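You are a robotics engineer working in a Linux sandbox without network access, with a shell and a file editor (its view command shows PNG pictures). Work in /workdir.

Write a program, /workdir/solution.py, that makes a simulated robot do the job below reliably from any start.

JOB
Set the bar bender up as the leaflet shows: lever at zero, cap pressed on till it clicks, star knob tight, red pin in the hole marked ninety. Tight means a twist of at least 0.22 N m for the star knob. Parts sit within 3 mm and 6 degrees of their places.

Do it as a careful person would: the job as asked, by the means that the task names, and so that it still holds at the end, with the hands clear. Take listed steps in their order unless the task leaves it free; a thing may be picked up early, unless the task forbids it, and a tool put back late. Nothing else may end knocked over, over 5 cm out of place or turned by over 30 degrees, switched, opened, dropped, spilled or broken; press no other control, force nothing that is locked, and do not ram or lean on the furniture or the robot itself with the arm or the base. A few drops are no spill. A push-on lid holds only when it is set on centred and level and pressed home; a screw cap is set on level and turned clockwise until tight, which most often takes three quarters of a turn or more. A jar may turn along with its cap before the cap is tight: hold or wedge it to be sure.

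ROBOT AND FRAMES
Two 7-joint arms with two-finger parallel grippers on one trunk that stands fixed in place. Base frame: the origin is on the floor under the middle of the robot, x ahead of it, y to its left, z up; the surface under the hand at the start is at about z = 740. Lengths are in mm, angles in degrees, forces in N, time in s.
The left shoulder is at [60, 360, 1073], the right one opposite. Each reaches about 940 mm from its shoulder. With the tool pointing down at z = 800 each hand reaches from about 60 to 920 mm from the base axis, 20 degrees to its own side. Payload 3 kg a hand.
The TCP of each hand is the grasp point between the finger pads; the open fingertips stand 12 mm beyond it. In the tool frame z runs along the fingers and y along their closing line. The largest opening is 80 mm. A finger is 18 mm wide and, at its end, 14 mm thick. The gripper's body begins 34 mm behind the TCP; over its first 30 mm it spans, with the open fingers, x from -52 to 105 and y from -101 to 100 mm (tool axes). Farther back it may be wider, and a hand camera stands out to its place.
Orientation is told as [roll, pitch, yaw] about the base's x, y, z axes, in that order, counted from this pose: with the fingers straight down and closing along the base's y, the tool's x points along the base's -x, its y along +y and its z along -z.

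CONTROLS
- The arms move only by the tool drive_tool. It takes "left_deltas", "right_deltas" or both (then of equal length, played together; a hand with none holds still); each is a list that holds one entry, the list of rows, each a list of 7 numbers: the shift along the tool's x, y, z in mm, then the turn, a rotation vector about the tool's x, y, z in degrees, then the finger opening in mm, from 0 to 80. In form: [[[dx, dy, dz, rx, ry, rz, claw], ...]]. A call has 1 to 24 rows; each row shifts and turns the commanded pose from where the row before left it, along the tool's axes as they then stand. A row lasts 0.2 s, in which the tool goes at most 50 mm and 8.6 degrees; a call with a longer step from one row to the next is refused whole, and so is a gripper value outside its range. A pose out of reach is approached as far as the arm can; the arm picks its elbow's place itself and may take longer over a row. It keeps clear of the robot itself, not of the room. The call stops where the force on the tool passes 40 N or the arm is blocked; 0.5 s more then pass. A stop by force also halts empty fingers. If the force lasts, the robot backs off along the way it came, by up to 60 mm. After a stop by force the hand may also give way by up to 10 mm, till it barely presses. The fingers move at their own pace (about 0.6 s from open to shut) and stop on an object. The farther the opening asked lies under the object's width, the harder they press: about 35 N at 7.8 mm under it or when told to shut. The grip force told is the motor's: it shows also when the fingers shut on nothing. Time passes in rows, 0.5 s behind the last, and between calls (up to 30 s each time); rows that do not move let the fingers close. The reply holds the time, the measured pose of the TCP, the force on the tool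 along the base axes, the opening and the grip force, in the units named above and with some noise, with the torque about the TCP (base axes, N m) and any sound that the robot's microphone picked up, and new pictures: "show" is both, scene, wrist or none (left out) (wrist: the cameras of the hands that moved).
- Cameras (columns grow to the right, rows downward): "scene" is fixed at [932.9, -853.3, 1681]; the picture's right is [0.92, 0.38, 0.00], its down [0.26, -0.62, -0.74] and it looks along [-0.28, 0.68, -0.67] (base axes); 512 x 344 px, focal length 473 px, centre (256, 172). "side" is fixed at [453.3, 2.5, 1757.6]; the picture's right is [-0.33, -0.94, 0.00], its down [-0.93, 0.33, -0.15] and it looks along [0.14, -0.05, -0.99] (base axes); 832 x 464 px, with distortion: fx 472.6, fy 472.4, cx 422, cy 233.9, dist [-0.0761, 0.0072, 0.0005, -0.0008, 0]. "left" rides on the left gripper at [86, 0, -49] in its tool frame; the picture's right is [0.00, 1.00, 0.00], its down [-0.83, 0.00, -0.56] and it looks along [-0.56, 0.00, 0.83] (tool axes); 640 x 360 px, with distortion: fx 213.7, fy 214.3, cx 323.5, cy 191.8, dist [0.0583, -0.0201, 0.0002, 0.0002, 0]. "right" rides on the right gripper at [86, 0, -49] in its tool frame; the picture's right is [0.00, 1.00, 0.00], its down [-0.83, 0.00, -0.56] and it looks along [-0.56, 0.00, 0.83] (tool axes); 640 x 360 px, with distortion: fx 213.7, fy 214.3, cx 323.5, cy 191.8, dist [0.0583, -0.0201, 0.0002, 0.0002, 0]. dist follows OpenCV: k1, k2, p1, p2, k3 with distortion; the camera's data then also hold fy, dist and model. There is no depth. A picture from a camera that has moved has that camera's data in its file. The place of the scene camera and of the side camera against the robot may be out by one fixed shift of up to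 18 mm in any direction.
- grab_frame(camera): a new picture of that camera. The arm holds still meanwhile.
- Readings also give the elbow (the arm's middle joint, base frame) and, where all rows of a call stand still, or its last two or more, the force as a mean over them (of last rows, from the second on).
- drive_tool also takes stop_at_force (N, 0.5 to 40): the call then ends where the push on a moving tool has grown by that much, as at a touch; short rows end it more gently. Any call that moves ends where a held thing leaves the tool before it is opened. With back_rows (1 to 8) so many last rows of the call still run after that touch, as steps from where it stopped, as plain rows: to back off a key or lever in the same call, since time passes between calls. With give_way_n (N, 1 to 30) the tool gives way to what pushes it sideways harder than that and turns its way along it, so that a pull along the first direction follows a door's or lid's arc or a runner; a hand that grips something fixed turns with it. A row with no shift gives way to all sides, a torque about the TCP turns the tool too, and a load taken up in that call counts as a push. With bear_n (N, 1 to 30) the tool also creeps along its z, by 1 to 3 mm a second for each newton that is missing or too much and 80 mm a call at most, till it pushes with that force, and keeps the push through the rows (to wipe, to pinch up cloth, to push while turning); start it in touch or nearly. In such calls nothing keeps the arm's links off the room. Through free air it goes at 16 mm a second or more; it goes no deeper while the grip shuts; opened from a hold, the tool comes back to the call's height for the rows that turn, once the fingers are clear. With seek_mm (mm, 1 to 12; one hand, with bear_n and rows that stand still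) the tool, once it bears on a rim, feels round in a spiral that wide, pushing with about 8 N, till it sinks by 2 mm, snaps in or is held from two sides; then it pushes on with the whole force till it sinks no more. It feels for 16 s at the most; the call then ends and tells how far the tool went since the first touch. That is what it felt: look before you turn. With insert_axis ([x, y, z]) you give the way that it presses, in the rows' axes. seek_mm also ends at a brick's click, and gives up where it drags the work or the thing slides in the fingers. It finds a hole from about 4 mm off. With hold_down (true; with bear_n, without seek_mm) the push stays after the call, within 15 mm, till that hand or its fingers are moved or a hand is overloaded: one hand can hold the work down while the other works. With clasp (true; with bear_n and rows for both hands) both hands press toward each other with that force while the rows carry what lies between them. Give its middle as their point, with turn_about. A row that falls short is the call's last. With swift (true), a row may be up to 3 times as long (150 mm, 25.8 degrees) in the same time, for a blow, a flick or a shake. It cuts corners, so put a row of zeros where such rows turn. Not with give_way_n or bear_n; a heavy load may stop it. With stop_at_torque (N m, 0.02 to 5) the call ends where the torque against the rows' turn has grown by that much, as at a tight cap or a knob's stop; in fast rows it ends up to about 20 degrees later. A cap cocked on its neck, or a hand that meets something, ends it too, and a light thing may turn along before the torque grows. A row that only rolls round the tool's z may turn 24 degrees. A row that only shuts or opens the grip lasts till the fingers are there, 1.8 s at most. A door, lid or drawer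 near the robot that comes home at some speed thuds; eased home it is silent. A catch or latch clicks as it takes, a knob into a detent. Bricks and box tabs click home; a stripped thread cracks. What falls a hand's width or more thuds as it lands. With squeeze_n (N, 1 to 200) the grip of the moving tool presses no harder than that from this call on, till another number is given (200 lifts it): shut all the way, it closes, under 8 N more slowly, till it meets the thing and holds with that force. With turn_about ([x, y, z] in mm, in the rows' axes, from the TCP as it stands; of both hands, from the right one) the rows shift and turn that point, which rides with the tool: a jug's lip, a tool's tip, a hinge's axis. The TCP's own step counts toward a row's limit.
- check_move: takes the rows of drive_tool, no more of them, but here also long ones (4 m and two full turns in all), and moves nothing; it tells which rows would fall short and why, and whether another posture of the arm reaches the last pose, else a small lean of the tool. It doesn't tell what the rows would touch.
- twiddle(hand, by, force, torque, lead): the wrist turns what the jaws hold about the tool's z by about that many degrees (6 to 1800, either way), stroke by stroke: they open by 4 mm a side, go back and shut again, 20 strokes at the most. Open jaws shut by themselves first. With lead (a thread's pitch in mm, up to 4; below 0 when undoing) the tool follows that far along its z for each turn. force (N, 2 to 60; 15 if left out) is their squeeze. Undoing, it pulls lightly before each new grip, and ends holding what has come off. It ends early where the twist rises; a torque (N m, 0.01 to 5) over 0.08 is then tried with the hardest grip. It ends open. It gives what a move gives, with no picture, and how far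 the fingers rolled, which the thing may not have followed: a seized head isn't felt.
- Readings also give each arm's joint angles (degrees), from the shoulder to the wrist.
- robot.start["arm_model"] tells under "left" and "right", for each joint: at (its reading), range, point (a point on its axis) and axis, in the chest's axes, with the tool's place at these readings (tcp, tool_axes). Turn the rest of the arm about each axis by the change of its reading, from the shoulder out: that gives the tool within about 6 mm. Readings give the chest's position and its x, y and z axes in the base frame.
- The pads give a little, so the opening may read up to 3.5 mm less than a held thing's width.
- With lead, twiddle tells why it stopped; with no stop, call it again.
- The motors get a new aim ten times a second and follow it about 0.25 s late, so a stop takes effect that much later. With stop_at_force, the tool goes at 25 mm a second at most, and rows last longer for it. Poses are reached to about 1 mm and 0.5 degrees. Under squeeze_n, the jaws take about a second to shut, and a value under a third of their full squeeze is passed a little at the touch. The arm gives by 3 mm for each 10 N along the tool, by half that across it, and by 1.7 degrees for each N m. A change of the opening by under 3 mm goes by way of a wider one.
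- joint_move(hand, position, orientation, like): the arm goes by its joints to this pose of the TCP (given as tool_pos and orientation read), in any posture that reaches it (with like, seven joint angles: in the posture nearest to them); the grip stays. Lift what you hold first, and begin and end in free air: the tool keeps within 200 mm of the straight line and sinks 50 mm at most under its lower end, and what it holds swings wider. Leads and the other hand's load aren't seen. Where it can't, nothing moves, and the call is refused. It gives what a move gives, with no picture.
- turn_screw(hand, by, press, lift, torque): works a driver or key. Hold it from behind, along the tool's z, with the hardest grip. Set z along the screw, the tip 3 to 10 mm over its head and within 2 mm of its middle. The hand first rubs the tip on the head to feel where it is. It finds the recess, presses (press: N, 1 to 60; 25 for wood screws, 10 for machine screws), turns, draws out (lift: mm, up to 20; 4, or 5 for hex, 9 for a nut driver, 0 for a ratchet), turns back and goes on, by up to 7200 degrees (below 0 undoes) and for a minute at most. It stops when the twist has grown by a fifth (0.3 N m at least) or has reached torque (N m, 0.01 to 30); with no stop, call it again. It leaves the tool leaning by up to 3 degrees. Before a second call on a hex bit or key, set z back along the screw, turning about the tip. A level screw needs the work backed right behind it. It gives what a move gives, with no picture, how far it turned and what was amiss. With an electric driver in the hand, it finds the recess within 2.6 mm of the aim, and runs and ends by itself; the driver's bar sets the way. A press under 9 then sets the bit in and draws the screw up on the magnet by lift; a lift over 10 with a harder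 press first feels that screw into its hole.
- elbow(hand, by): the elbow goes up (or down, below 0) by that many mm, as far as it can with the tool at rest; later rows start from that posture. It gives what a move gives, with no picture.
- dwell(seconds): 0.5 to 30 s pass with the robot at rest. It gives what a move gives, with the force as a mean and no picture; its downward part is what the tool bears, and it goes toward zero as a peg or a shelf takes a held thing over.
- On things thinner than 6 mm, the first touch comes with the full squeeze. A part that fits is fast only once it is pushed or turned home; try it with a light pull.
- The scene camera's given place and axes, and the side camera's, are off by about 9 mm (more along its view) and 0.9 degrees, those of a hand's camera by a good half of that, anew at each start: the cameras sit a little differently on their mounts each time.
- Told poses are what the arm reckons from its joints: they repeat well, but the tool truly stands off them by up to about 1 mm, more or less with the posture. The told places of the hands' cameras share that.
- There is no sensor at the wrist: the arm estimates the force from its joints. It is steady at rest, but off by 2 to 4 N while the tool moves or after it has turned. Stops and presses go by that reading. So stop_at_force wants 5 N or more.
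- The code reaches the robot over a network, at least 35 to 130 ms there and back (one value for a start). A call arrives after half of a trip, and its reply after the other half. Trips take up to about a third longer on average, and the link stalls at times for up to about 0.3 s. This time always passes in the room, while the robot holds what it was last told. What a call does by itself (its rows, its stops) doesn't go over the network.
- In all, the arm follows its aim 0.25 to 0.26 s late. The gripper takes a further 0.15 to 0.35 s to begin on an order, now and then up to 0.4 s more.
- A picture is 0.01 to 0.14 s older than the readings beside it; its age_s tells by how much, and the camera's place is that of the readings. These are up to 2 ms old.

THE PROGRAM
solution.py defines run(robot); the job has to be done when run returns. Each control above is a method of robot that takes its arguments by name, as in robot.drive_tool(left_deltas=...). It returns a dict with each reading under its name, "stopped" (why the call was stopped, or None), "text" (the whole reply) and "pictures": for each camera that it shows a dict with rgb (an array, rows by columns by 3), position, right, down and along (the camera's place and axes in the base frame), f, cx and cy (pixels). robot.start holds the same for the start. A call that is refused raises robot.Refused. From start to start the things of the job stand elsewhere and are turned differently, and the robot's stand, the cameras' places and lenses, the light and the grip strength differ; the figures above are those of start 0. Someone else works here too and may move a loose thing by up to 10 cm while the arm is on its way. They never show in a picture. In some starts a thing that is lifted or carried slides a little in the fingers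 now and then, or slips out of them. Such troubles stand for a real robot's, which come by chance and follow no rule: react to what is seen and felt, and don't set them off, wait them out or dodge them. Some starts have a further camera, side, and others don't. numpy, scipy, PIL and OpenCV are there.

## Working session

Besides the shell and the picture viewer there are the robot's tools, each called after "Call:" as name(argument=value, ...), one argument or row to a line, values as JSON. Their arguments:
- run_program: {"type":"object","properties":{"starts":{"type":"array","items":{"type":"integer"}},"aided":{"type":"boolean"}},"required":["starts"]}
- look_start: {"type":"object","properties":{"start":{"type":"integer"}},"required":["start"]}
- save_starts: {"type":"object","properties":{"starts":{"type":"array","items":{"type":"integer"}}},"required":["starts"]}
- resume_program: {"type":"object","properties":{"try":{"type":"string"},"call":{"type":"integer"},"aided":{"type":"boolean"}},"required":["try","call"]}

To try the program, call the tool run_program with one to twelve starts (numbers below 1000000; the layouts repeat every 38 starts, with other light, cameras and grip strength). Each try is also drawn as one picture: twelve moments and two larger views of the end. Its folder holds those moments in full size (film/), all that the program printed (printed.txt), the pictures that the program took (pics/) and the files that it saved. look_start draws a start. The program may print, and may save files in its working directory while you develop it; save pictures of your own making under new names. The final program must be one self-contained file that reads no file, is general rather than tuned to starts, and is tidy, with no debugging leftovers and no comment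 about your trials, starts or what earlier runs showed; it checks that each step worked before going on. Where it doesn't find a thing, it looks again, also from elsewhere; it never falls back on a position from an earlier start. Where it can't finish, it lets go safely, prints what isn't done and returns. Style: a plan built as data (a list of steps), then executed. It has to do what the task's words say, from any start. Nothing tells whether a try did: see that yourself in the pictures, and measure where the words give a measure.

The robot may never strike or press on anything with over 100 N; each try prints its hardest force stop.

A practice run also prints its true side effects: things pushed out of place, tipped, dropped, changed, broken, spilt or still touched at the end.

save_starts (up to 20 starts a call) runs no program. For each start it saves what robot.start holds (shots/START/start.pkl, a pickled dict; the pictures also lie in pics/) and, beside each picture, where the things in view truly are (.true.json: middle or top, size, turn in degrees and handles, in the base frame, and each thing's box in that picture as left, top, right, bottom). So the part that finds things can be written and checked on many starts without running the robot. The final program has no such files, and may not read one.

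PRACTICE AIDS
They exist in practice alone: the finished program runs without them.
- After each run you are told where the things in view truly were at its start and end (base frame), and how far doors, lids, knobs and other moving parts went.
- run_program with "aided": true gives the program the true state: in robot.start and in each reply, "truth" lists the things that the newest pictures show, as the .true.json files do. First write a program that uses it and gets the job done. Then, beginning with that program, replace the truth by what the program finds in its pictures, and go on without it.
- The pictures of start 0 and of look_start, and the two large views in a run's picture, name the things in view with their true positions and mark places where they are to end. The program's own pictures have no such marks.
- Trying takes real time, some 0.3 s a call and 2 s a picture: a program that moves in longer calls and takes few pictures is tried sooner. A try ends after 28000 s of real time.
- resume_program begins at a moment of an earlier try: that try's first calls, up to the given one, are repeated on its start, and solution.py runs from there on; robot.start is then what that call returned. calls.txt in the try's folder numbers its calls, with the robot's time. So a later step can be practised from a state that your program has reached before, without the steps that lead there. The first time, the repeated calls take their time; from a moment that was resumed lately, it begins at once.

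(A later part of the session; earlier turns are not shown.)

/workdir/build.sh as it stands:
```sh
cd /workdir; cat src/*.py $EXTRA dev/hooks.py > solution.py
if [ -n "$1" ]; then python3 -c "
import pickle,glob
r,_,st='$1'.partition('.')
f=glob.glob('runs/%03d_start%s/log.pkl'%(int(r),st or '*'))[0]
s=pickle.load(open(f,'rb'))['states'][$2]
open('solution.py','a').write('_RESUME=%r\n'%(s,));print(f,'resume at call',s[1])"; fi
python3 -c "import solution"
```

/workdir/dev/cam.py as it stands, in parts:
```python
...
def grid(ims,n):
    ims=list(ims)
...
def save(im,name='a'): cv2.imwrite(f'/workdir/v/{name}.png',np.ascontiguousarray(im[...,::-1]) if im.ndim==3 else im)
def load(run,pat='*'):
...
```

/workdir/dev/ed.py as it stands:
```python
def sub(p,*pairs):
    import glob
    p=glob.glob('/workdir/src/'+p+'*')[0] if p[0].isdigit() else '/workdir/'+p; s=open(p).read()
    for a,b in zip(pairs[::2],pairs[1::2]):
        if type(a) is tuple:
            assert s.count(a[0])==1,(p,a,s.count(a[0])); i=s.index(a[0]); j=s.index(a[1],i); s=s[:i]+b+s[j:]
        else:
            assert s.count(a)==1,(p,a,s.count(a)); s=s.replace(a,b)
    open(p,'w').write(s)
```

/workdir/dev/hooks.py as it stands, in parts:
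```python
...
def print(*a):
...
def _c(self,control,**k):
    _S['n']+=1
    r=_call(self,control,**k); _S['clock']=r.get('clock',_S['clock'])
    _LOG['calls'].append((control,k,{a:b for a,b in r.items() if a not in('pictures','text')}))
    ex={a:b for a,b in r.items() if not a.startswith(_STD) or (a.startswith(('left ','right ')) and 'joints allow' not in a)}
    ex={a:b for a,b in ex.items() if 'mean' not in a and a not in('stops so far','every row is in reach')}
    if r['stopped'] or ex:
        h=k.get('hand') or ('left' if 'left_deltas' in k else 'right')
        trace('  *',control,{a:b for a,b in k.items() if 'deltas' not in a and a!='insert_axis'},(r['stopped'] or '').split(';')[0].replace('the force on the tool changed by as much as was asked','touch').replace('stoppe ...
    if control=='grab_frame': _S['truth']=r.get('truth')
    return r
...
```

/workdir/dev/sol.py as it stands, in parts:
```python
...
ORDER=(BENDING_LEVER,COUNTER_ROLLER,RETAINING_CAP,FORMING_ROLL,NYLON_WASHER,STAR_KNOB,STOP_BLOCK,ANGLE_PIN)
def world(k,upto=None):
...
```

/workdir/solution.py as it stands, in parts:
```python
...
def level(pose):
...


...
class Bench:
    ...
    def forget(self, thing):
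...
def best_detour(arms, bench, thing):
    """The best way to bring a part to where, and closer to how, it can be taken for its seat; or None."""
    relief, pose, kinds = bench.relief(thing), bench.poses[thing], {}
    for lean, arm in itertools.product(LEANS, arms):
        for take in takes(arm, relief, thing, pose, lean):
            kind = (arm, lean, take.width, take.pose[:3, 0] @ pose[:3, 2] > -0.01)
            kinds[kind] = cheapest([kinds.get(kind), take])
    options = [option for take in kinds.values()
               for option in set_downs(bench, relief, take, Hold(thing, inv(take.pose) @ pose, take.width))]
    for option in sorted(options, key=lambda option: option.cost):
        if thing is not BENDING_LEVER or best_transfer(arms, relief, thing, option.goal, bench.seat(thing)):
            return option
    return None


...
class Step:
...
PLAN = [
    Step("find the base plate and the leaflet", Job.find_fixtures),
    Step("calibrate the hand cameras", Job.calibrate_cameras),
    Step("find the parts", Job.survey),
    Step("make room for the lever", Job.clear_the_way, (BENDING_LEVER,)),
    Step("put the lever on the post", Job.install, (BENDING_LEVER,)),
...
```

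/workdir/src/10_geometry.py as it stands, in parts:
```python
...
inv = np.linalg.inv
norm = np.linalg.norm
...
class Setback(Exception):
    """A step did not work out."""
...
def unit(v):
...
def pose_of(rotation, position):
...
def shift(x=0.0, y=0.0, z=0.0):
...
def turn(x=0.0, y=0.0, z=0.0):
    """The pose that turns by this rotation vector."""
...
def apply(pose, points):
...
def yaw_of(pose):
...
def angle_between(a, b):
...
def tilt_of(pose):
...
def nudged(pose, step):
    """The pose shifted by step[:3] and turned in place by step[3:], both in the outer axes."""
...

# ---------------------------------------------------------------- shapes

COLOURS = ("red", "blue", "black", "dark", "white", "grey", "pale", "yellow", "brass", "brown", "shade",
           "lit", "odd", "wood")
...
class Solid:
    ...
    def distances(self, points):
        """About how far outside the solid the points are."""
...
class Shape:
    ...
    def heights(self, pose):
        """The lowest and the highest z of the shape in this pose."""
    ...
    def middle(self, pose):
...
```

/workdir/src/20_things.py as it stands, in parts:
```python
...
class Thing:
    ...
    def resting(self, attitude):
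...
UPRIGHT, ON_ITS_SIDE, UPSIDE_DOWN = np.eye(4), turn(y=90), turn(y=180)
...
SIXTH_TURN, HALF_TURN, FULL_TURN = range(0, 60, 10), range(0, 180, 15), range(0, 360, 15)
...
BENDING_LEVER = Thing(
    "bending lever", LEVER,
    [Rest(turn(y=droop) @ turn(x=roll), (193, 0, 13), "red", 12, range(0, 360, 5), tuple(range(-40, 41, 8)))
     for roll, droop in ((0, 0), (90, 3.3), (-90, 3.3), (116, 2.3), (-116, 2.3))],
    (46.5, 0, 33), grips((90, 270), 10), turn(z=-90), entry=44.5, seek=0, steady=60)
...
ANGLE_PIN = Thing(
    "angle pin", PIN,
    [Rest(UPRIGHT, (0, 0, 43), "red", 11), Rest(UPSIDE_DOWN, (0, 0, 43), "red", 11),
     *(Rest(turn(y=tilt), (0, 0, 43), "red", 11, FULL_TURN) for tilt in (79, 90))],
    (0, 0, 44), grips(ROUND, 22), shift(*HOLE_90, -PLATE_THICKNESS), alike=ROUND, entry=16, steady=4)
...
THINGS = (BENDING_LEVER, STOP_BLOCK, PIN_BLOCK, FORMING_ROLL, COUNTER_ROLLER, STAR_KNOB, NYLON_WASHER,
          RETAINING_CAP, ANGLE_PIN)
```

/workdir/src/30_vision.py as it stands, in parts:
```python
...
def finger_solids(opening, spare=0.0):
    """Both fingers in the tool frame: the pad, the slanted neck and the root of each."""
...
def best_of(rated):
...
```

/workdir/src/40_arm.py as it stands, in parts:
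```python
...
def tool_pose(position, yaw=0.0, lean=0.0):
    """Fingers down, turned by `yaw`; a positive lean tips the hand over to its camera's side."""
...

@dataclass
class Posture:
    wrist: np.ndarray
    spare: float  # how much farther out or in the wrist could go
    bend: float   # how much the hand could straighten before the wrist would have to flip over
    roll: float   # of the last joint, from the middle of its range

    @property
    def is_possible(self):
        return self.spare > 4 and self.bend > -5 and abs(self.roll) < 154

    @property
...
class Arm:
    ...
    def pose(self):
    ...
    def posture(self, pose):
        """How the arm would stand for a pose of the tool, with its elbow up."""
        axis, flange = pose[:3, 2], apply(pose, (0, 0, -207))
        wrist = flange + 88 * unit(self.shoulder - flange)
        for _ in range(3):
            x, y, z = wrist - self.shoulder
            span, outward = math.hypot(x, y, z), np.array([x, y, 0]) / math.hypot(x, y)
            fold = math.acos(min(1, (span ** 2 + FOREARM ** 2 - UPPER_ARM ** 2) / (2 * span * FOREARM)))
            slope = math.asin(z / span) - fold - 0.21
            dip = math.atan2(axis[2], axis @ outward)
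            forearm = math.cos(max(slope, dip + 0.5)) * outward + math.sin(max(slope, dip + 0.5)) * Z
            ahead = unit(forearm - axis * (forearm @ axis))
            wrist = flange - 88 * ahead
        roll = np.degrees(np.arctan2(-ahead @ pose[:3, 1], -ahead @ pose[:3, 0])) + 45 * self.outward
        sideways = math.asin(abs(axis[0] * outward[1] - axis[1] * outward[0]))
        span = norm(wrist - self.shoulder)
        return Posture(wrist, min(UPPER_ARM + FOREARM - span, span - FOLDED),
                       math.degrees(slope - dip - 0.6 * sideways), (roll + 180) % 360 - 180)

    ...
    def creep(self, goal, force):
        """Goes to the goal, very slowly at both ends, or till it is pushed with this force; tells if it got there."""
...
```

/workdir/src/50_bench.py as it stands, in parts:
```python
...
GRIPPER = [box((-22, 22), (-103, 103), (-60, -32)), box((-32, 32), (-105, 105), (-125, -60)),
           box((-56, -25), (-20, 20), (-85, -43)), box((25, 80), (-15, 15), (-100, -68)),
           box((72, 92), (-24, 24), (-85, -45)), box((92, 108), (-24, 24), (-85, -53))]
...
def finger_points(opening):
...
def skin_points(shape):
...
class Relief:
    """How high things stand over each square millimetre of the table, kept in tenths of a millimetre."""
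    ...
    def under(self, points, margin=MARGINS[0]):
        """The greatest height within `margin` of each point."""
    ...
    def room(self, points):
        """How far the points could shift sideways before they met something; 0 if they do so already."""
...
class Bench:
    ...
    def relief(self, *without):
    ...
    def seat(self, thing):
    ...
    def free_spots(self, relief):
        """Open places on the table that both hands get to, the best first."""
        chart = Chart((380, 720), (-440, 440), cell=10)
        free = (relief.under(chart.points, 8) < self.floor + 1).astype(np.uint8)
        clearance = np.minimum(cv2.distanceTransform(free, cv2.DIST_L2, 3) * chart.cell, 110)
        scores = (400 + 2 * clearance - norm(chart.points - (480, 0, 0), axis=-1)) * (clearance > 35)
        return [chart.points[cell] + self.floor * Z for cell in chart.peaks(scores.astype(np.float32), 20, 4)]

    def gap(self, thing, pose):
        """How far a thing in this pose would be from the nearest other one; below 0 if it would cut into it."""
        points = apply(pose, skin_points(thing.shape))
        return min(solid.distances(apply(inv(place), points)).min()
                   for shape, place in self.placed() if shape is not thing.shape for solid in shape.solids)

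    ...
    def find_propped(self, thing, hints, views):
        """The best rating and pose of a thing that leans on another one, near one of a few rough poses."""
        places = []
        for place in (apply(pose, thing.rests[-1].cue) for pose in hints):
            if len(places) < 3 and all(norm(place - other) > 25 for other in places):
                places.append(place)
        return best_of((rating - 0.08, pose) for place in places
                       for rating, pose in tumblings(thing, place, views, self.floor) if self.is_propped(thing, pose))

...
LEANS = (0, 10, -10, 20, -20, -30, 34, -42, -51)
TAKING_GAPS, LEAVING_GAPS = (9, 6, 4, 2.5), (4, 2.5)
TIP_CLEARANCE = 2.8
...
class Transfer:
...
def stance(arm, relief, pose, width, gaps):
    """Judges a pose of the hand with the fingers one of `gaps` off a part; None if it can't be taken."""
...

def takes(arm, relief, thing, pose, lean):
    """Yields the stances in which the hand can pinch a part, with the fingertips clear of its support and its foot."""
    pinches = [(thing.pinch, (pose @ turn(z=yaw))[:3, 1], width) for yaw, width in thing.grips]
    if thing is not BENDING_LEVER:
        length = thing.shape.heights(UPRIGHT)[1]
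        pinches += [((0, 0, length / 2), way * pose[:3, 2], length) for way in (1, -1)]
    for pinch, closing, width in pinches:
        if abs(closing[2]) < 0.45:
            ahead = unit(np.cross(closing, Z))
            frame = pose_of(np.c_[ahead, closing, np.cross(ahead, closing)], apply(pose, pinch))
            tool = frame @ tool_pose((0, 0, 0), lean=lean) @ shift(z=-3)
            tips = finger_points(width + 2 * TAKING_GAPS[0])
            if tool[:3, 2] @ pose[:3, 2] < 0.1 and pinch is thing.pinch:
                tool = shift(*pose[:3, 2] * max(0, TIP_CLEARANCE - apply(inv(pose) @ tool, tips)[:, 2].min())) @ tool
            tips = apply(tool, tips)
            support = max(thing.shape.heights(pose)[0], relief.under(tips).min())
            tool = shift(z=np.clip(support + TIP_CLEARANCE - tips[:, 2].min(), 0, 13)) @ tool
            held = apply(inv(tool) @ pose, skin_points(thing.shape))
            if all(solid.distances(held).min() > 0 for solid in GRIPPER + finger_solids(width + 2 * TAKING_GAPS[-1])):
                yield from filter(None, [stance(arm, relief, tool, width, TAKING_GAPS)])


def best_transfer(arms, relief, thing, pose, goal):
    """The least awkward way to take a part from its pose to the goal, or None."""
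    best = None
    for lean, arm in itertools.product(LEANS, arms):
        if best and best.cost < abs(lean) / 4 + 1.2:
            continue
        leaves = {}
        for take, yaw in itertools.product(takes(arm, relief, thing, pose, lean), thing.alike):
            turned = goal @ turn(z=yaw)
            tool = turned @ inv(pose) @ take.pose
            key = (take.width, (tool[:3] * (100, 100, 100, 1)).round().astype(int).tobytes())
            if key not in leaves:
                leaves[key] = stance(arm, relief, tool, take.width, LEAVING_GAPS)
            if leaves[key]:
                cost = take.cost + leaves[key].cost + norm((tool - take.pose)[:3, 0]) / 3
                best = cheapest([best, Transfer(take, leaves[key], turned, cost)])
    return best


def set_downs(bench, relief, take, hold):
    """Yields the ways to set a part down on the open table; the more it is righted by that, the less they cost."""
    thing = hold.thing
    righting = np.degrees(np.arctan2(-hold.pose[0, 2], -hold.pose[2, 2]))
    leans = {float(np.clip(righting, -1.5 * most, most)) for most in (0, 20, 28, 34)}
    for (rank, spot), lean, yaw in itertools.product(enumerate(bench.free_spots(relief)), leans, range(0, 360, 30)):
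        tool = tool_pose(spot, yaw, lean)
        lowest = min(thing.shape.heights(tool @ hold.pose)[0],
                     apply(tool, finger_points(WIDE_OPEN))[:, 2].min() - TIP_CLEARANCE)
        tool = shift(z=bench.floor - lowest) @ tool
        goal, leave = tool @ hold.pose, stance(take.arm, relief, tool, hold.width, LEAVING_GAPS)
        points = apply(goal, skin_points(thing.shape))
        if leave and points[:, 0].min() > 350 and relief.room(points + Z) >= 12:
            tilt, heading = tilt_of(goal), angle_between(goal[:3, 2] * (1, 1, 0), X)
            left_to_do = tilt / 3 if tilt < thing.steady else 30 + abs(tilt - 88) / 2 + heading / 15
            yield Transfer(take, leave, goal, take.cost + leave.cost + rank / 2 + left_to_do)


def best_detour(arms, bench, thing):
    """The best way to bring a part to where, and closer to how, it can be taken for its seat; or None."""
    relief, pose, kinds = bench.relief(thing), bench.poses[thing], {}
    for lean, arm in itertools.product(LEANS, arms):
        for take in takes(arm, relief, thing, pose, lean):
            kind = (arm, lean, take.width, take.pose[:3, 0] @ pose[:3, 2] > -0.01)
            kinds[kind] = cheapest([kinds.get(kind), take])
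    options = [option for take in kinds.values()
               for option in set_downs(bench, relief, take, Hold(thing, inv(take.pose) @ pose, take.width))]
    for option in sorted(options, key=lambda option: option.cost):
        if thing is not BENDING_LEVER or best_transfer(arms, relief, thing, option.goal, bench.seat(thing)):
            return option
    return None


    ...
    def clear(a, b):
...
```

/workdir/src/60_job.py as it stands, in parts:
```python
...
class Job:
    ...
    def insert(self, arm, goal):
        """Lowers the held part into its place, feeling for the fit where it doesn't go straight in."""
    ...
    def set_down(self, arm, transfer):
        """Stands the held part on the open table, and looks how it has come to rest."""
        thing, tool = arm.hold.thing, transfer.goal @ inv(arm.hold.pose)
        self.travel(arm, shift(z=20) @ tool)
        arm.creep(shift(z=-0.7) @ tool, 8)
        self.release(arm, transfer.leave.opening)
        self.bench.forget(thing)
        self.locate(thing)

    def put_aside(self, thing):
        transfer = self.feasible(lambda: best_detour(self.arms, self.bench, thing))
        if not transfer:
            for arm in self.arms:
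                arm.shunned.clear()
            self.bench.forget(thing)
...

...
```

View /workdir/v/a.png

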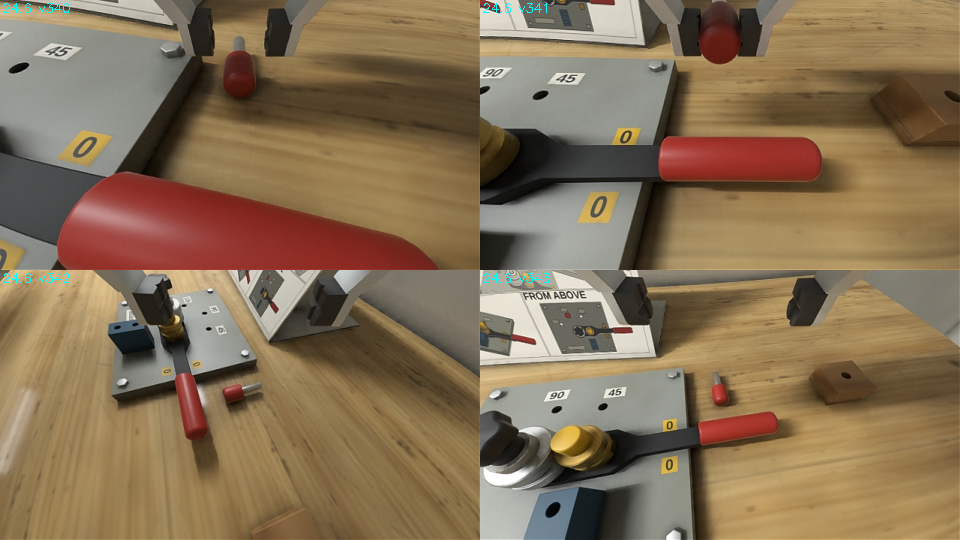

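```bash
cd /workdir/dev && python3 - <<'E'
from ed import sub
sub('40','0.6 * sideways','0.8 * sideways')
sub('10','''

# ---------------------------------------------------------------- shapes''','''

def spread_out(points, apart, count):
    """The first few of the points that lie this far apart."""
    chosen = []
    for point in points:
        if len(chosen) < count and all(norm(point - other) > apart for other in chosen):
            chosen.append(point)
    return chosen


# ---------------------------------------------------------------- shapes''')
sub('50',('''        scores = (400 + 2 * clearance''','''    def gap('''),
'''        points = chart.points[clearance > 35]
        costs = norm(points - (500, 0, 0), axis=1) - 2 * clearance[clearance > 35]
        return spread_out(points[np.argsort(costs)] + self.floor * Z, 80, 3)

''',
('''        places = []
''','''        return best_of((rating - 0.08'''),
'''        places = spread_out((apply(pose, thing.rests[-1].cue) for pose in hints), 25, 3)
''','take.cost + leave.cost + rank / 2','take.cost + leave.cost + rank')
sub('60','arm.creep(shift(z=-0.7) @ tool, 8)','arm.creep(tool, 8)',
'''                if not transfer:
                    raise Setback(f"there is no room''','''                if not transfer:
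                    arm.shunned.clear()
                    raise Setback(f"there is no room''')
E
cat > t12.py <<'E'
from sol import *
rng=np.random.default_rng(int(sys.argv[1]))
def settle(th,G):
    if tilt_of(G)<th.steady: return shift(*G[:2,3],740)@turn(z=yaw_of(G))
    down=-G[2,:3];r=min(th.rests[1:],key=lambda r:abs(tilt_of(r.attitude)-tilt_of(G))+angle_between(-r.attitude[2,:3],down)*(th is BENDING_LEVER))
    ax=unit(np.cross(Z,G[:3,2]));G=nudged(G,np.r_[0,0,0,ax*(tilt_of(r.attitude)-tilt_of(G))]);G=nudged(G,np.r_[0,0,0,0,0,rng.normal(0,5)])
    return shift(z=740-th.shape.heights(G)[0])@G
for th in ORDER:
  out=[];t=time.time()
  for rest in th.rests[1:]:
    out.append(f'|{tilt_of(rest.attitude):.0f}:')
    for n in range(max(2,6//len(th.rests[1:]))):
        k=rng.integers(20);arms,b=world(k,th);rel=b.relief(th)
        while 1:
            b.poses[th]=shift(rng.uniform(400,880),rng.uniform(-400,400),740)@turn(z=rng.uniform(0,360))@th.resting(rest.attitude)
            if rel.room(apply(b.poses[th],skin_points(th.shape))+Z): break
        s='';p=b.poses[th][:2,3].round()
        for i in range(5):
            if best_transfer(arms,rel,th,b.poses[th],b.seat(th)): s+='D';break
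            e=best_detour(arms,b,th)
            if not e: s+=f'NONE{k}{p}';pickle.dump((k,th.name,b.poses[th]),open(f'/tmp/none_{sys.argv[1]}_{th.name[-3:]}{len(out)}.pkl','wb'));break
            s+=f'{tilt_of(e.goal):.0f}>';b.poses[th]=settle(th,e.goal)
        out.append(s)
  print(th.name[-6:],*out,round(time.time()-t),flush=True)
E
export OMP_NUM_THREADS=1;(python3 t12.py 1 > /tmp/a & python3 t12.py 2 > /tmp/b; wait; cat /tmp/a /tmp/b | cut -c1-190)
```

```text
 lever |90: NONE9[ 856. -285.] 29>D |90: NONE10[ 760. -176.] 14>D |116: 31>D 55>D |116: 55>D 31>D 19
roller |90: 5>D 29>D 90>D 90>D 5>D 19>D 31
ng cap |180: 95>D 95>D 109>D |90: D 90>D D 20
g roll |90: D 26>D 19>D |90: 90>D 5>D 5>D 27
washer |90: 19>D 90>D D 100>D 29>D 90>D 15
r knob |180: 119>D 95>D |65: D NONE2[780.  84.] |65: NONE3[ 689. -170.] D |90: 26>D 26>D |90: 26>D D 31
 block |90: 90>11>D 5>D 11>D |90: 19>D 11>D 5>D 38
le pin |180: 95>D 95>D |79: D 0>D |90: 90>D 90>D 25
 lever |90: 5>D 19>D |90: 5>D 5>D |116: 31>D 31>D |116: 45>D 45>D 21
roller |90: D 19>D D D D 5>D 14
ng cap |180: 95>D 95>D 95>D |90: D D 90>19>D 28
g roll |90: 19>D D 90>D |90: 29>D 90>D 19>D 24
washer |90: D D 19>D 19>D 39>D 90>D 16
r knob |180: 95>D 95>D |65: D D |65: D D |90: 19>D D |90: D D 24
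 block |90: 5>D 26>D 5>D |90: 19>D 90>5>D 19>D 24
le pin |180: 95>D 95>D |79: 79>D D |90: 90>90>90>90>90> 90>D 48
```

```bash
cd /workdir/dev && cat > /tmp/q.py <<'E'
import sys;sys.path.insert(0,'/workdir/dev')
from sol import *
import glob
ims=[]
for f in sorted(glob.glob('/tmp/none_*')):
    k,name,P=pickle.load(open(f,'rb'));th={t.name:t for t in THINGS}[name];arms,b=world(k,th);b.poses[th]=P
    h=b.relief().levels[0].astype(float)/10-740;h0=b.relief(th).levels[0]/10-740;im=np.dstack([np.clip(h*4,0,255)+50*(h>0)*(h<50)]*3).astype(np.uint8);im[h>h0,2]=0
    c=(th.shape.middle(P)[:2]-Relief.CORNER).astype(int);ims.append(np.ascontiguousarray(im[c[0]-160:c[0]+160,c[1]-160:c[1]+160][::-1,::-1]))
save(grid(ims,4))
th=ANGLE_PIN
for k in range(20):
    arms,b=world(k,th);rel=b.relief(th);s=b.free_spots(rel);o=[]
    for yaw in (0,90,-90):
        P=shift(*s[0])@turn(z=yaw)@shift(-44)@th.resting(ON_ITS_SIDE);t=best_transfer(arms,rel,th,P,b.seat(th));o.append(t and round(t.cost))
    print(k,s[0][:2],o,end='; ')
E
python3 /tmp/q.py
```

```text
0 [500.   0.] [15, None, 15]; 1 [450.   0.] [14, None, 14]; 2 [500.   0.] [16, None, 16]; 3 [450.   0.] [15, 28, 14]; 4 [500.   0.] [15, None, 15]; 5 [500.   0.] [16, None, 16]; 6 [450.   0.] [14, None, 14]; 7 [500.   0.] [16, None, 16]; 8 [450.   0.] [14, 27, 14]; 9 [500.   0.] [15, None, 15]; 10 [450.   0.] [15, None, 15]; 11 [500.   0.] [15, None, 15]; 12 [450. -20.] [15, None, 15]; 13 [500.   0.] [25, None, 25]; 14 [500.   0.] [29, None, 31]; 15 [500.   0.] [16, None, 16]; 16 [450.   0.] [None, None, None]; 17 [450.   0.] [14, None, 14]; 18 [500.   0.] [14, None, 14]; 19 [450.   0.] [15, None, 15]; 
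```

View /workdir/v/a.png

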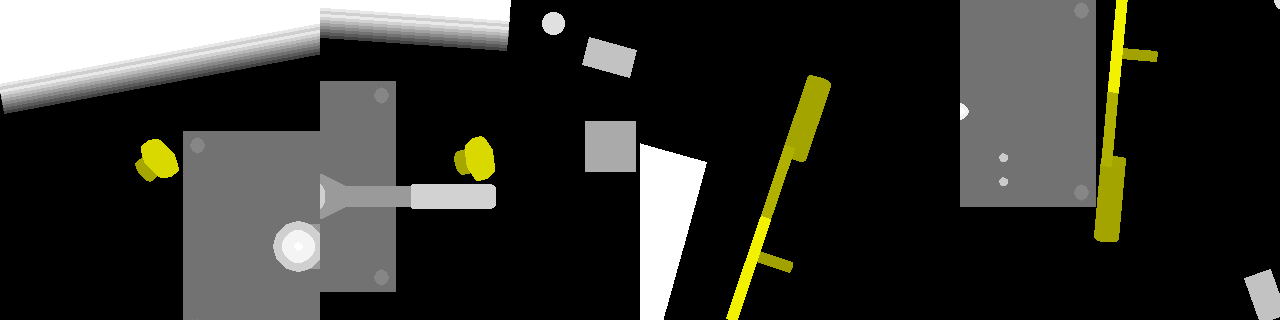

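```bash
cd /workdir/dev && python3 - <<'E'
from ed import sub
sub('50',('def takes(','def best_transfer'),
'''def proper_pinches(thing, pose):
    return [Pinch(apply(pose, thing.pinch), (pose @ turn(z=yaw))[:3, 1], width) for yaw, width in thing.grips]


def makeshift_pinches(thing, pose):
    """Yields level pinches across the middle of a part, which are good enough to fetch it out of a corner."""
    points = apply(pose, skin_points(thing.shape))
    for yaw in FULL_TURN:
        frame = shift(*points.mean(0)) @ turn(z=yaw_of(pose @ ON_ITS_SIDE) + yaw)
        along, across, _ = apply(inv(frame), points).T
        low, high = np.percentile(across[np.abs(along) < 9], (0, 100))
        if high - low < 60:
            yield Pinch(apply(frame, (low + high) / 2 * Y), frame[:3, 1], round(high - low), 16 if yaw % 90 else 6)


def takes(arm, relief, thing, pose, lean, pinches=proper_pinches):
    """Yields the stances in which the hand can pinch a part, with the fingertips clear of its support and its foot."""
    for pinch in pinches(thing, pose):
        if abs(pinch.closing[2]) > 0.45:
            continue
        ahead = unit(np.cross(pinch.closing, Z))
        frame = pose_of(np.c_[ahead, pinch.closing, np.cross(ahead, pinch.closing)], pinch.place)
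        tool = frame @ tool_pose((0, 0, 0), lean=lean) @ shift(z=-3)
        tips = finger_points(pinch.width + 2 * TAKING_GAPS[0])
        if tool[:3, 2] @ pose[:3, 2] < 0.1 and not pinch.cost:
            tool = shift(*pose[:3, 2] * max(0, TIP_CLEARANCE - apply(inv(pose) @ tool, tips)[:, 2].min())) @ tool
        tips = apply(tool, tips)
        support = max(thing.shape.heights(pose)[0], relief.under(tips).min())
        tool = shift(z=np.clip(support + TIP_CLEARANCE - tips[:, 2].min(), 0, 10)) @ tool
        held = apply(inv(tool) @ pose, skin_points(thing.shape))
        if all(solid.distances(held).min() > 0 for solid in GRIPPER + finger_solids(pinch.width + 2 * TAKING_GAPS[-1])):
            take = stance(arm, relief, tool, pinch.width, TAKING_GAPS)
            if take:
                yield replace(take, cost=take.cost + pinch.cost)


''',
'''@dataclass
class Hold:''','''@dataclass
class Pinch:
    """Where, along which line and how far apart the pads meet a part."""
    place: np.ndarray
    closing: np.ndarray
    width: float
    cost: float = 0


@dataclass
class Hold:''',
'for most in (0, 20, 28, 34)','for most in (0, 20, 28, 34, 40)',
('''    for lean, arm in itertools.product(LEANS, arms):
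        for take in takes''','''            kinds[kind] ='''),
'''    for lean, arm, pinches in itertools.product(LEANS, arms, (proper_pinches, makeshift_pinches)):
        for take in takes(arm, relief, thing, pose, lean, pinches):
            forward, sideways, _ = pose[:3, 2] @ take.pose[:3, :3]
            kind = (arm, lean, forward > -0.01) if abs(sideways) < 0.2 else (arm, sideways > 0)
''')
E
rm /tmp/none_*; export OMP_NUM_THREADS=1;(python3 t12.py 1 > /tmp/a & python3 t12.py 2 > /tmp/b; wait; cat /tmp/a /tmp/b | cut -c1-190)
```

```text
 lever |90: NONE9[ 856. -285.] 29>D |90: NONE10[ 760. -176.] 8>D |116: 25>D 55>D |116: 55>D 25>D 29
roller |90: 5>D 29>D 90>D 39>D 100>D D 25
ng cap |180: 95>D 95>D 109>D |90: 19>D 32>D 29>D 39
g roll |90: 5>D 26>D 5>D |90: 5>D 19>D 90>D 34
washer |90: D 100>D 29>D 90>D 90>D D 14
r knob |180: 95>D 95>D |65: D D |65: D 85>D |90: D D |90: 90>D 19>D 33
 block |90: 90>0>D 0>D 5>D |90: 29>D 0>D 99>0>D 37
le pin |180: 95>D 95>D |79: D 89>D |90: D 90>D 21
 lever |90: 5>D 19>D |90: 0>D 0>D |116: 25>D 25>D |116: 45>D 45>D 34
roller |90: D 19>D D D D 5>D 13
ng cap |180: 95>D 95>D 95>D |90: D D 90>19>D 30
g roll |90: 19>D D 90>D |90: 29>D 90>D 19>D 25
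washer |90: D D 19>D 19>D 39>D 90>D 17
r knob |180: 95>D 95>D |65: D D |65: D D |90: 19>D D |90: D D 26
 block |90: 5>D 26>D 0>D |90: 19>D 90>0>D 19>D 34
le pin |180: 95>D 95>D |79: 0>D 0>D |90: 90>0>D 83>D 36
```

```bash
cd /workdir/dev && python3 - <<'E'
from ed import sub
sub('50','''        if thing is not BENDING_LEVER or best_transfer(arms, relief, thing, option.goal, bench.seat(thing)):
''','''        yaw_matters = thing is BENDING_LEVER and tilt_of(option.goal) < thing.steady
        if not yaw_matters or best_transfer(arms, relief, thing, level(option.goal), bench.seat(thing)):
''')
sub('dev/hooks.py',"    _S['n']+=1\n","    _S['n']+=1\n    if _S['clock']>2300: raise RuntimeError('too long')\n")
E
cd /workdir; sh build.sh 23.9 5; cat >> solution.py <<'E'
_RESUME=(4,48,_RESUME[2])
def _patch(self):
    for a in self.arms: a.aim=a.pose
    self.arms[1].claw=0
    self.bench.forget(BENDING_LEVER); self.bench.last_seen[BENDING_LEVER]=np.array([690,-90,740.])
PLAN[4:]=[Step('patch',_patch)]+PLAN[4:6]
E
```

```text
runs/023_start9/log.pkl resume at call 36
```

Call:
resume_program(
  try="023_start9",
  call=48,
  aided=true,
)

```text
start 9: the program ran to its end; ended at 363 s after 62 calls; force stops 0; side effects: none; picture: runs/025_start9/film.png
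truly, at the start (base frame, mm): bending lever middle [606.0, -213.0, 762.0], turned -4.0 degrees; counter roller middle [542.0, 252.0, 753.0], turned 68.0 degrees; forming roll middle [657.0, 304.0, 753.0], turned -98.0 degrees; nylon washer middle [555.0, 382.0, 744.0], turned -93.0 degrees; stop block middle [532.0, -372.0, 758.0], turned 15.0 degrees; angle pin middle [687.0, -305.0, 768.0], turned -5.0 degrees; retaining cap middle [710.0, 194.0, 747.0], turned 15.0 degrees; star knob middle [804.0, 289.0, 754.0], turned 79.0 degrees; pin block middle [755.0, -320.0, 755.0], turned -90.0 degrees
truly, at the end (base frame, mm): bending lever middle [705.0, -76.0, 778.0], turned -90.0 degrees; counter roller middle [542.0, 252.0, 753.0], turned 68.0 degrees; forming roll middle [657.0, 304.0, 753.0], turned -98.0 degrees; nylon washer middle [555.0, 382.0, 744.0], turned -93.0 degrees; stop block middle [532.0, -372.0, 758.0], turned 15.0 degrees; angle pin middle [687.0, -305.0, 768.0], turned -5.0 degrees; retaining cap middle [710.0, 194.0, 747.0], turned 15.0 degrees; star knob middle [804.0, 289.0, 754.0], turned 79.0 degrees
The bar bender is set up.
real 282 cpu 115 MB 183 setbacks 1
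```

```bash
cd /workdir; cut -c1-210 runs/025_start9/trace.txt | head -50
```

```text
0s c48 v-1 == step 4 patch
0s c48 v-1 == step 5 put the lever on the post
153s c52 v1 find bending lever 0.51 <681.2 21.9 786.8 yaw 80.4 lean 8 v> True E[0.4 -0.2 -1.1 yaw 0.0 tilt 116/118]
153s c52 v1 plan right 35.75 <715.0 -19.9 774.8 yaw -175.0 lean 10 v> 28 <500.0 0.0 780.6 yaw 30.0 lean -51 v>
194s c59 v2 follow bending lever 0.63 0.63 [0.38 -0.13 0 0 0 -0.25] E[0.3 -0.5 -1.1 yaw -0.2 tilt 116/118]
198s c62 v3 follow bending lever 0.65 0.75 [-0.70 -0.25 -0.12 -0.33 2.24 0.49] E[-0.5 -0.6 -1.8 yaw -0.0 tilt 118/118]
205s c64 v3 grip 9.70 39.7 [0.88 1.45 8.15]
215s c67 v4 hold 0.02 [-4.40 0 2.35 -0.02 0.01 0.65] 9.30 E[17.1 99.2 15.6 yaw 71.6 tilt 55/17] plate [0.64 -0.90 0.04]
215s c67 v4 !! Trying to put the lever on the post: the bending lever is not in the fingers as it was.
240s c77 v6 find bending lever 0.82 <521.5 30.0 739.1 yaw -131.5> True E[-0.0 -0.7 -0.4 yaw 0.5]
281s c83 v8 find bending lever 0.70 <522.1 29.5 739.1 yaw -132.1> True E[-0.4 -0.6 -0.4 yaw -0.1]
281s c83 v8 plan left 3.40 <490.9 -5.0 775.1 yaw -42.1 lean 0 v> 28 <704.9 -16.8 791.1 yaw -0.0 lean 0 v>
321s c91 v9 follow bending lever 0.83 0.83 [-0.88 0.58 0 0 0 0.52] E[-0.5 -0.6 -0.4 yaw 0.4]
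325s c94 v10 follow bending lever 0.80 0.79 [0.14 -0.23 0 0 0 0.03] E[-0.3 -0.9 -0.4 yaw 0.4]
331s c96 v10 grip 9.90 40.3 [-0.06 -0.25 3.59]
336s c98 v11 hold 0.70 [-0.23 1.09 -0.82 -0.21 -0.10 0.07] 9.90 E[-0.4 -0.1 -0.2 yaw 0.5 tilt 0/1] plate [-0.47 0.02 0.13]
340s c101 v11 line [0.26 0.47 0.65 0.01 0 0.01]
344s c102 v11 down [0.36 0.17 0.35 -0.19 -0.10 0.11] [2.10 0.40 -0.50]
350s c105 v12 on seat bending lever 0.85 0.66 [0.10 -0.24 0 0 0 0.22] E[0.4 -1.0 -0.4 yaw 0.2]
350s c105 v12 == step 6 set the lever to zero
355s c108 v14 on seat bending lever 0.87 0.67 [-0.09 0.03 0 0 0 0.29] E[0.3 -0.8 -0.4 yaw 0.2]
355s c108 v14 == step 7 take the hands away
363s c110 v14 !! The bar bender is set up.
363s c110 v14 !! real 282 cpu 115 MB 183
```

```bash
cd /workdir && sh build.sh
```

```text
(no output)
```

Call:
run_program(
  starts=[38,39,40,41,42,46,52,53],
  aided=true,
)

```text
start 38: the program ran to its end; ended at 721 s after 266 calls; force stops 0; side effects: none; picture: runs/026_start38/film.png
truly, at the start (base frame, mm): bending lever middle [625.0, -267.0, 762.0], turned 11.0 degrees; counter roller middle [702.0, 167.0, 753.0], turned -43.0 degrees; forming roll middle [851.0, 225.0, 753.0], turned -112.0 degrees; nylon washer middle [555.0, 23.0, 744.0], turned -157.0 degrees; stop block middle [534.0, -75.0, 758.0], turned 88.0 degrees; angle pin middle [824.0, -286.0, 768.0], turned -168.0 degrees; retaining cap middle [613.0, 143.0, 747.0], turned 89.0 degrees; star knob middle [815.0, 139.0, 754.0], turned -99.0 degrees; pin block middle [755.0, -370.0, 755.0], turned -90.0 degrees
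truly, at the end (base frame, mm): bending lever middle [704.0, -126.0, 778.0], turned -90.0 degrees; counter roller middle [704.0, -66.0, 779.0], turned -40.0 degrees; forming roll middle [705.0, -19.0, 779.0], turned -153.0 degrees; nylon washer middle [705.0, -20.0, 796.0], turned -157.0 degrees; stop block middle [647.0, -62.0, 774.0], turned 90.0 degrees; angle pin middle [772.0, 1.0, 768.0], turned -168.0 degrees; retaining cap middle [705.0, -66.0, 800.0], turned 88.0 degrees; star knob middle [705.0, -20.0, 815.0], turned -110.0 degrees
The bar bender is set up.
real 822 cpu 91 MB 238 setbacks 1

start 39: the program ran to its end; ended at 874 s after 327 calls; force stops 0; side effects: none; picture: runs/026_start39/film.png
truly, at the start (base frame, mm): bending lever middle [606.0, -128.0, 762.0], turned 5.0 degrees; counter roller middle [479.0, 1.0, 753.0], turned -171.0 degrees; forming roll middle [465.0, 229.0, 753.0], turned 21.0 degrees; nylon washer middle [490.0, 315.0, 744.0], turned 9.0 degrees; stop block middle [427.0, -244.0, 758.0], turned 116.0 degrees; angle pin middle [914.0, -173.0, 768.0], turned 114.0 degrees; retaining cap middle [572.0, 396.0, 747.0], turned 36.0 degrees; star knob middle [684.0, 488.0, 754.0], turned -136.0 degrees; pin block middle [705.0, -270.0, 755.0], turned -90.0 degrees
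truly, at the end (base frame, mm): bending lever middle [655.0, -26.0, 778.0], turned -90.0 degrees; counter roller middle [655.0, 33.0, 779.0], turned -171.0 degrees; forming roll middle [655.0, 80.0, 779.0], turned 21.0 degrees; nylon washer middle [655.0, 80.0, 796.0], turned 8.0 degrees; stop block middle [597.0, 37.0, 774.0], turned 90.0 degrees; angle pin middle [722.0, 100.0, 768.0], turned -113.0 degrees; retaining cap middle [655.0, 33.0, 801.0], turned 35.0 degrees; star knob middle [655.0, 80.0, 815.0], turned -165.0 degrees
The bar bender is set up.
real 953 cpu 129 MB 238 setbacks 2

start 40: the program ran to its end; ended at 703 s after 263 calls; force stops 0; side effects: none; picture: runs/026_start40/film.png
truly, at the start (base frame, mm): bending lever middle [603.0, -276.0, 762.0], turned -25.0 degrees; counter roller middle [733.0, 127.0, 753.0], turned -22.0 degrees; forming roll middle [657.0, 133.0, 753.0], turned 32.0 degrees; nylon washer middle [755.0, 285.0, 744.0], turned 18.0 degrees; stop block middle [674.0, -398.0, 758.0], turned 77.0 degrees; angle pin middle [844.0, -328.0, 768.0], turned 75.0 degrees; retaining cap middle [613.0, 291.0, 747.0], turned 161.0 degrees; star knob middle [791.0, 58.0, 755.0], turned -101.0 degrees; pin block middle [755.0, -420.0, 755.0], turned -90.0 degrees
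truly, at the end (base frame, mm): bending lever middle [705.0, -176.0, 778.0], turned -90.0 degrees; counter roller middle [705.0, -116.0, 779.0], turned -62.0 degrees; forming roll middle [705.0, -69.0, 779.0], turned 32.0 degrees; nylon washer middle [705.0, -70.0, 796.0], turned 18.0 degrees; stop block middle [647.0, -113.0, 774.0], turned 90.0 degrees; angle pin middle [772.0, -49.0, 768.0], turned 82.0 degrees; retaining cap middle [705.0, -117.0, 800.0], turned 147.0 degrees; star knob middle [705.0, -70.0, 815.0], turned -97.0 degrees
The bar bender is set up.
real 820 cpu 93 MB 239 setbacks 1

start 41: the program ran to its end; ended at 718 s after 262 calls; force stops 0; side effects: none; picture: runs/026_start41/film.png
truly, at the start (base frame, mm): bending lever middle [602.0, -209.0, 762.0], turned 14.0 degrees; counter roller middle [516.0, -82.0, 753.0], turned -50.0 degrees; forming roll middle [467.0, 290.0, 753.0], turned -134.0 degrees; nylon washer middle [594.0, 321.0, 744.0], turned 59.0 degrees; stop block middle [793.0, -319.0, 758.0], turned -15.0 degrees; angle pin middle [828.0, -264.0, 768.0], turned 100.0 degrees; retaining cap middle [591.0, 192.0, 747.0], turned 25.0 degrees; star knob middle [699.0, 240.0, 754.0], turned -171.0 degrees; pin block middle [705.0, -320.0, 755.0], turned -90.0 degrees
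truly, at the end (base frame, mm): bending lever middle [655.0, -76.0, 778.0], turned -90.0 degrees; counter roller middle [655.0, -17.0, 779.0], turned -21.0 degrees; forming roll middle [655.0, 30.0, 779.0], turned -135.0 degrees; nylon washer middle [655.0, 30.0, 796.0], turned 59.0 degrees; stop block middle [597.0, -13.0, 774.0], turned 90.0 degrees; angle pin middle [722.0, 51.0, 768.0], turned 130.0 degrees; retaining cap middle [655.0, -17.0, 800.0], turned 25.0 degrees; star knob middle [655.0, 30.0, 815.0], turned 159.0 degrees
The bar bender is set up.
real 834 cpu 93 MB 237 setbacks 1

start 42: the program ran to its end; ended at 730 s after 274 calls; force stops 0; side effects: none; picture: runs/026_start42/film.png
truly, at the start (base frame, mm): bending lever middle [822.0, -235.0, 762.0], turned -3.0 degrees; counter roller middle [528.0, 260.0, 753.0], turned 91.0 degrees; forming roll middle [464.0, 94.0, 753.0], turned 24.0 degrees; nylon washer middle [604.0, 202.0, 744.0], turned -144.0 degrees; stop block middle [734.0, -160.0, 758.0], turned -53.0 degrees; angle pin middle [865.0, -311.0, 768.0], turned -165.0 degrees; retaining cap middle [667.0, 299.0, 747.0], turned 15.0 degrees; star knob middle [817.0, 216.0, 754.0], turned -163.0 degrees; pin block middle [755.0, -320.0, 755.0], turned -90.0 degrees
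truly, at the end (base frame, mm): bending lever middle [705.0, -77.0, 778.0], turned -90.0 degrees; counter roller middle [705.0, -17.0, 779.0], turned 90.0 degrees; forming roll middle [705.0, 30.0, 779.0], turned 24.0 degrees; nylon washer middle [705.0, 30.0, 796.0], turned -144.0 degrees; stop block middle [647.0, -13.0, 774.0], turned 90.0 degrees; angle pin middle [772.0, 50.0, 768.0], turned -125.0 degrees; retaining cap middle [705.0, -17.0, 801.0], turned 15.0 degrees; star knob middle [705.0, 30.0, 815.0], turned 172.0 degrees
The bar bender is set up.
real 831 cpu 97 MB 239 setbacks 0

start 46: the program ran to its end; ended at 730 s after 266 calls; force stops 0; side effects: none; picture: runs/026_start46/film.png
truly, at the start (base frame, mm): bending lever middle [745.0, -282.0, 762.0], turned -5.0 degrees; counter roller middle [796.0, -59.0, 753.0], turned -107.0 degrees; forming roll middle [530.0, 285.0, 753.0], turned 82.0 degrees; nylon washer middle [797.0, 94.0, 744.0], turned 24.0 degrees; stop block middle [497.0, -165.0, 758.0], turned -4.0 degrees; angle pin middle [731.0, -475.0, 768.0], turned 128.0 degrees; retaining cap middle [741.0, 241.0, 747.0], turned -75.0 degrees; star knob middle [722.0, 369.0, 754.0], turned -45.0 degrees; pin block middle [705.0, -370.0, 755.0], turned -90.0 degrees; leaflet middle [945.0, 20.0, 873.0], turned -88.0 degrees
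truly, at the end (base frame, mm): bending lever middle [655.0, -126.0, 778.0], turned -90.0 degrees; counter roller middle [656.0, -67.0, 779.0], turned -57.0 degrees; forming roll middle [655.0, -19.0, 779.0], turned 83.0 degrees; nylon washer middle [655.0, -20.0, 796.0], turned -17.0 degrees; stop block middle [597.0, -62.0, 774.0], turned -90.0 degrees; angle pin middle [722.0, 0.0, 768.0], turned 127.0 degrees; retaining cap middle [655.0, -67.0, 800.0], turned -72.0 degrees; star knob middle [655.0, -20.0, 815.0], turned -73.0 degrees
The bar bender is set up.
real 819 cpu 91 MB 239 setbacks 1

start 52: the program ran to its end; ended at 819 s after 299 calls; force stops 0; side effects: none; picture: runs/026_start52/film.png
truly, at the start (base frame, mm): bending lever middle [626.0, -324.0, 762.0], turned -6.0 degrees; counter roller middle [624.0, 129.0, 753.0], turned 163.0 degrees; forming roll middle [479.0, -33.0, 753.0], turned 78.0 degrees; nylon washer middle [567.0, -134.0, 744.0], turned 159.0 degrees; stop block middle [470.0, -121.0, 758.0], turned 157.0 degrees; angle pin middle [790.0, -365.0, 768.0], turned 64.0 degrees; retaining cap middle [642.0, 205.0, 747.0], turned -169.0 degrees; star knob middle [778.0, 302.0, 754.0], turned 95.0 degrees; pin block middle [755.0, -420.0, 755.0], turned -90.0 degrees
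truly, at the end (base frame, mm): bending lever middle [705.0, -176.0, 778.0], turned -90.0 degrees; counter roller middle [705.0, -117.0, 779.0], turned -167.0 degrees; forming roll middle [705.0, -69.0, 779.0], turned 78.0 degrees; nylon washer middle [705.0, -70.0, 796.0], turned 179.0 degrees; stop block middle [647.0, -113.0, 774.0], turned 90.0 degrees; angle pin middle [772.0, -49.0, 768.0], turned 64.0 degrees; retaining cap middle [705.0, -117.0, 800.0], turned -179.0 degrees; star knob middle [705.0, -70.0, 815.0], turned 54.0 degrees
The bar bender is set up.
real 950 cpu 178 MB 302 setbacks 2

start 53: the program ran to its end; ended at 786 s after 303 calls; force stops 0; side effects: none; picture: runs/026_start53/film.png
truly, at the start (base frame, mm): bending lever middle [760.0, -155.0, 762.0], turned 25.0 degrees; counter roller middle [821.0, 252.0, 753.0], turned 46.0 degrees; forming roll middle [590.0, 100.0, 753.0], turned -58.0 degrees; nylon washer middle [657.0, 383.0, 744.0], turned -129.0 degrees; stop block middle [709.0, -290.0, 758.0], turned 100.0 degrees; angle pin middle [826.0, -278.0, 768.0], turned 39.0 degrees; retaining cap middle [599.0, 328.0, 747.0], turned -117.0 degrees; star knob middle [845.0, 454.0, 754.0], turned 92.0 degrees; pin block middle [794.0, -285.0, 755.0], turned -95.0 degrees
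truly, at the end (base frame, mm): bending lever middle [755.0, -26.0, 778.0], turned -90.0 degrees; counter roller middle [756.0, 34.0, 779.0], turned 46.0 degrees; forming roll middle [755.0, 81.0, 779.0], turned -54.0 degrees; nylon washer middle [755.0, 81.0, 796.0], turned -129.0 degrees; stop block middle [697.0, 37.0, 774.0], turned -90.0 degrees; angle pin middle [822.0, 101.0, 768.0], turned -132.0 degrees; retaining cap middle [756.0, 33.0, 801.0], turned -116.0 degrees; star knob middle [755.0, 80.0, 815.0], turned 72.0 degrees
The bar bender is set up.
real 900 cpu 120 MB 237 setbacks 2
```

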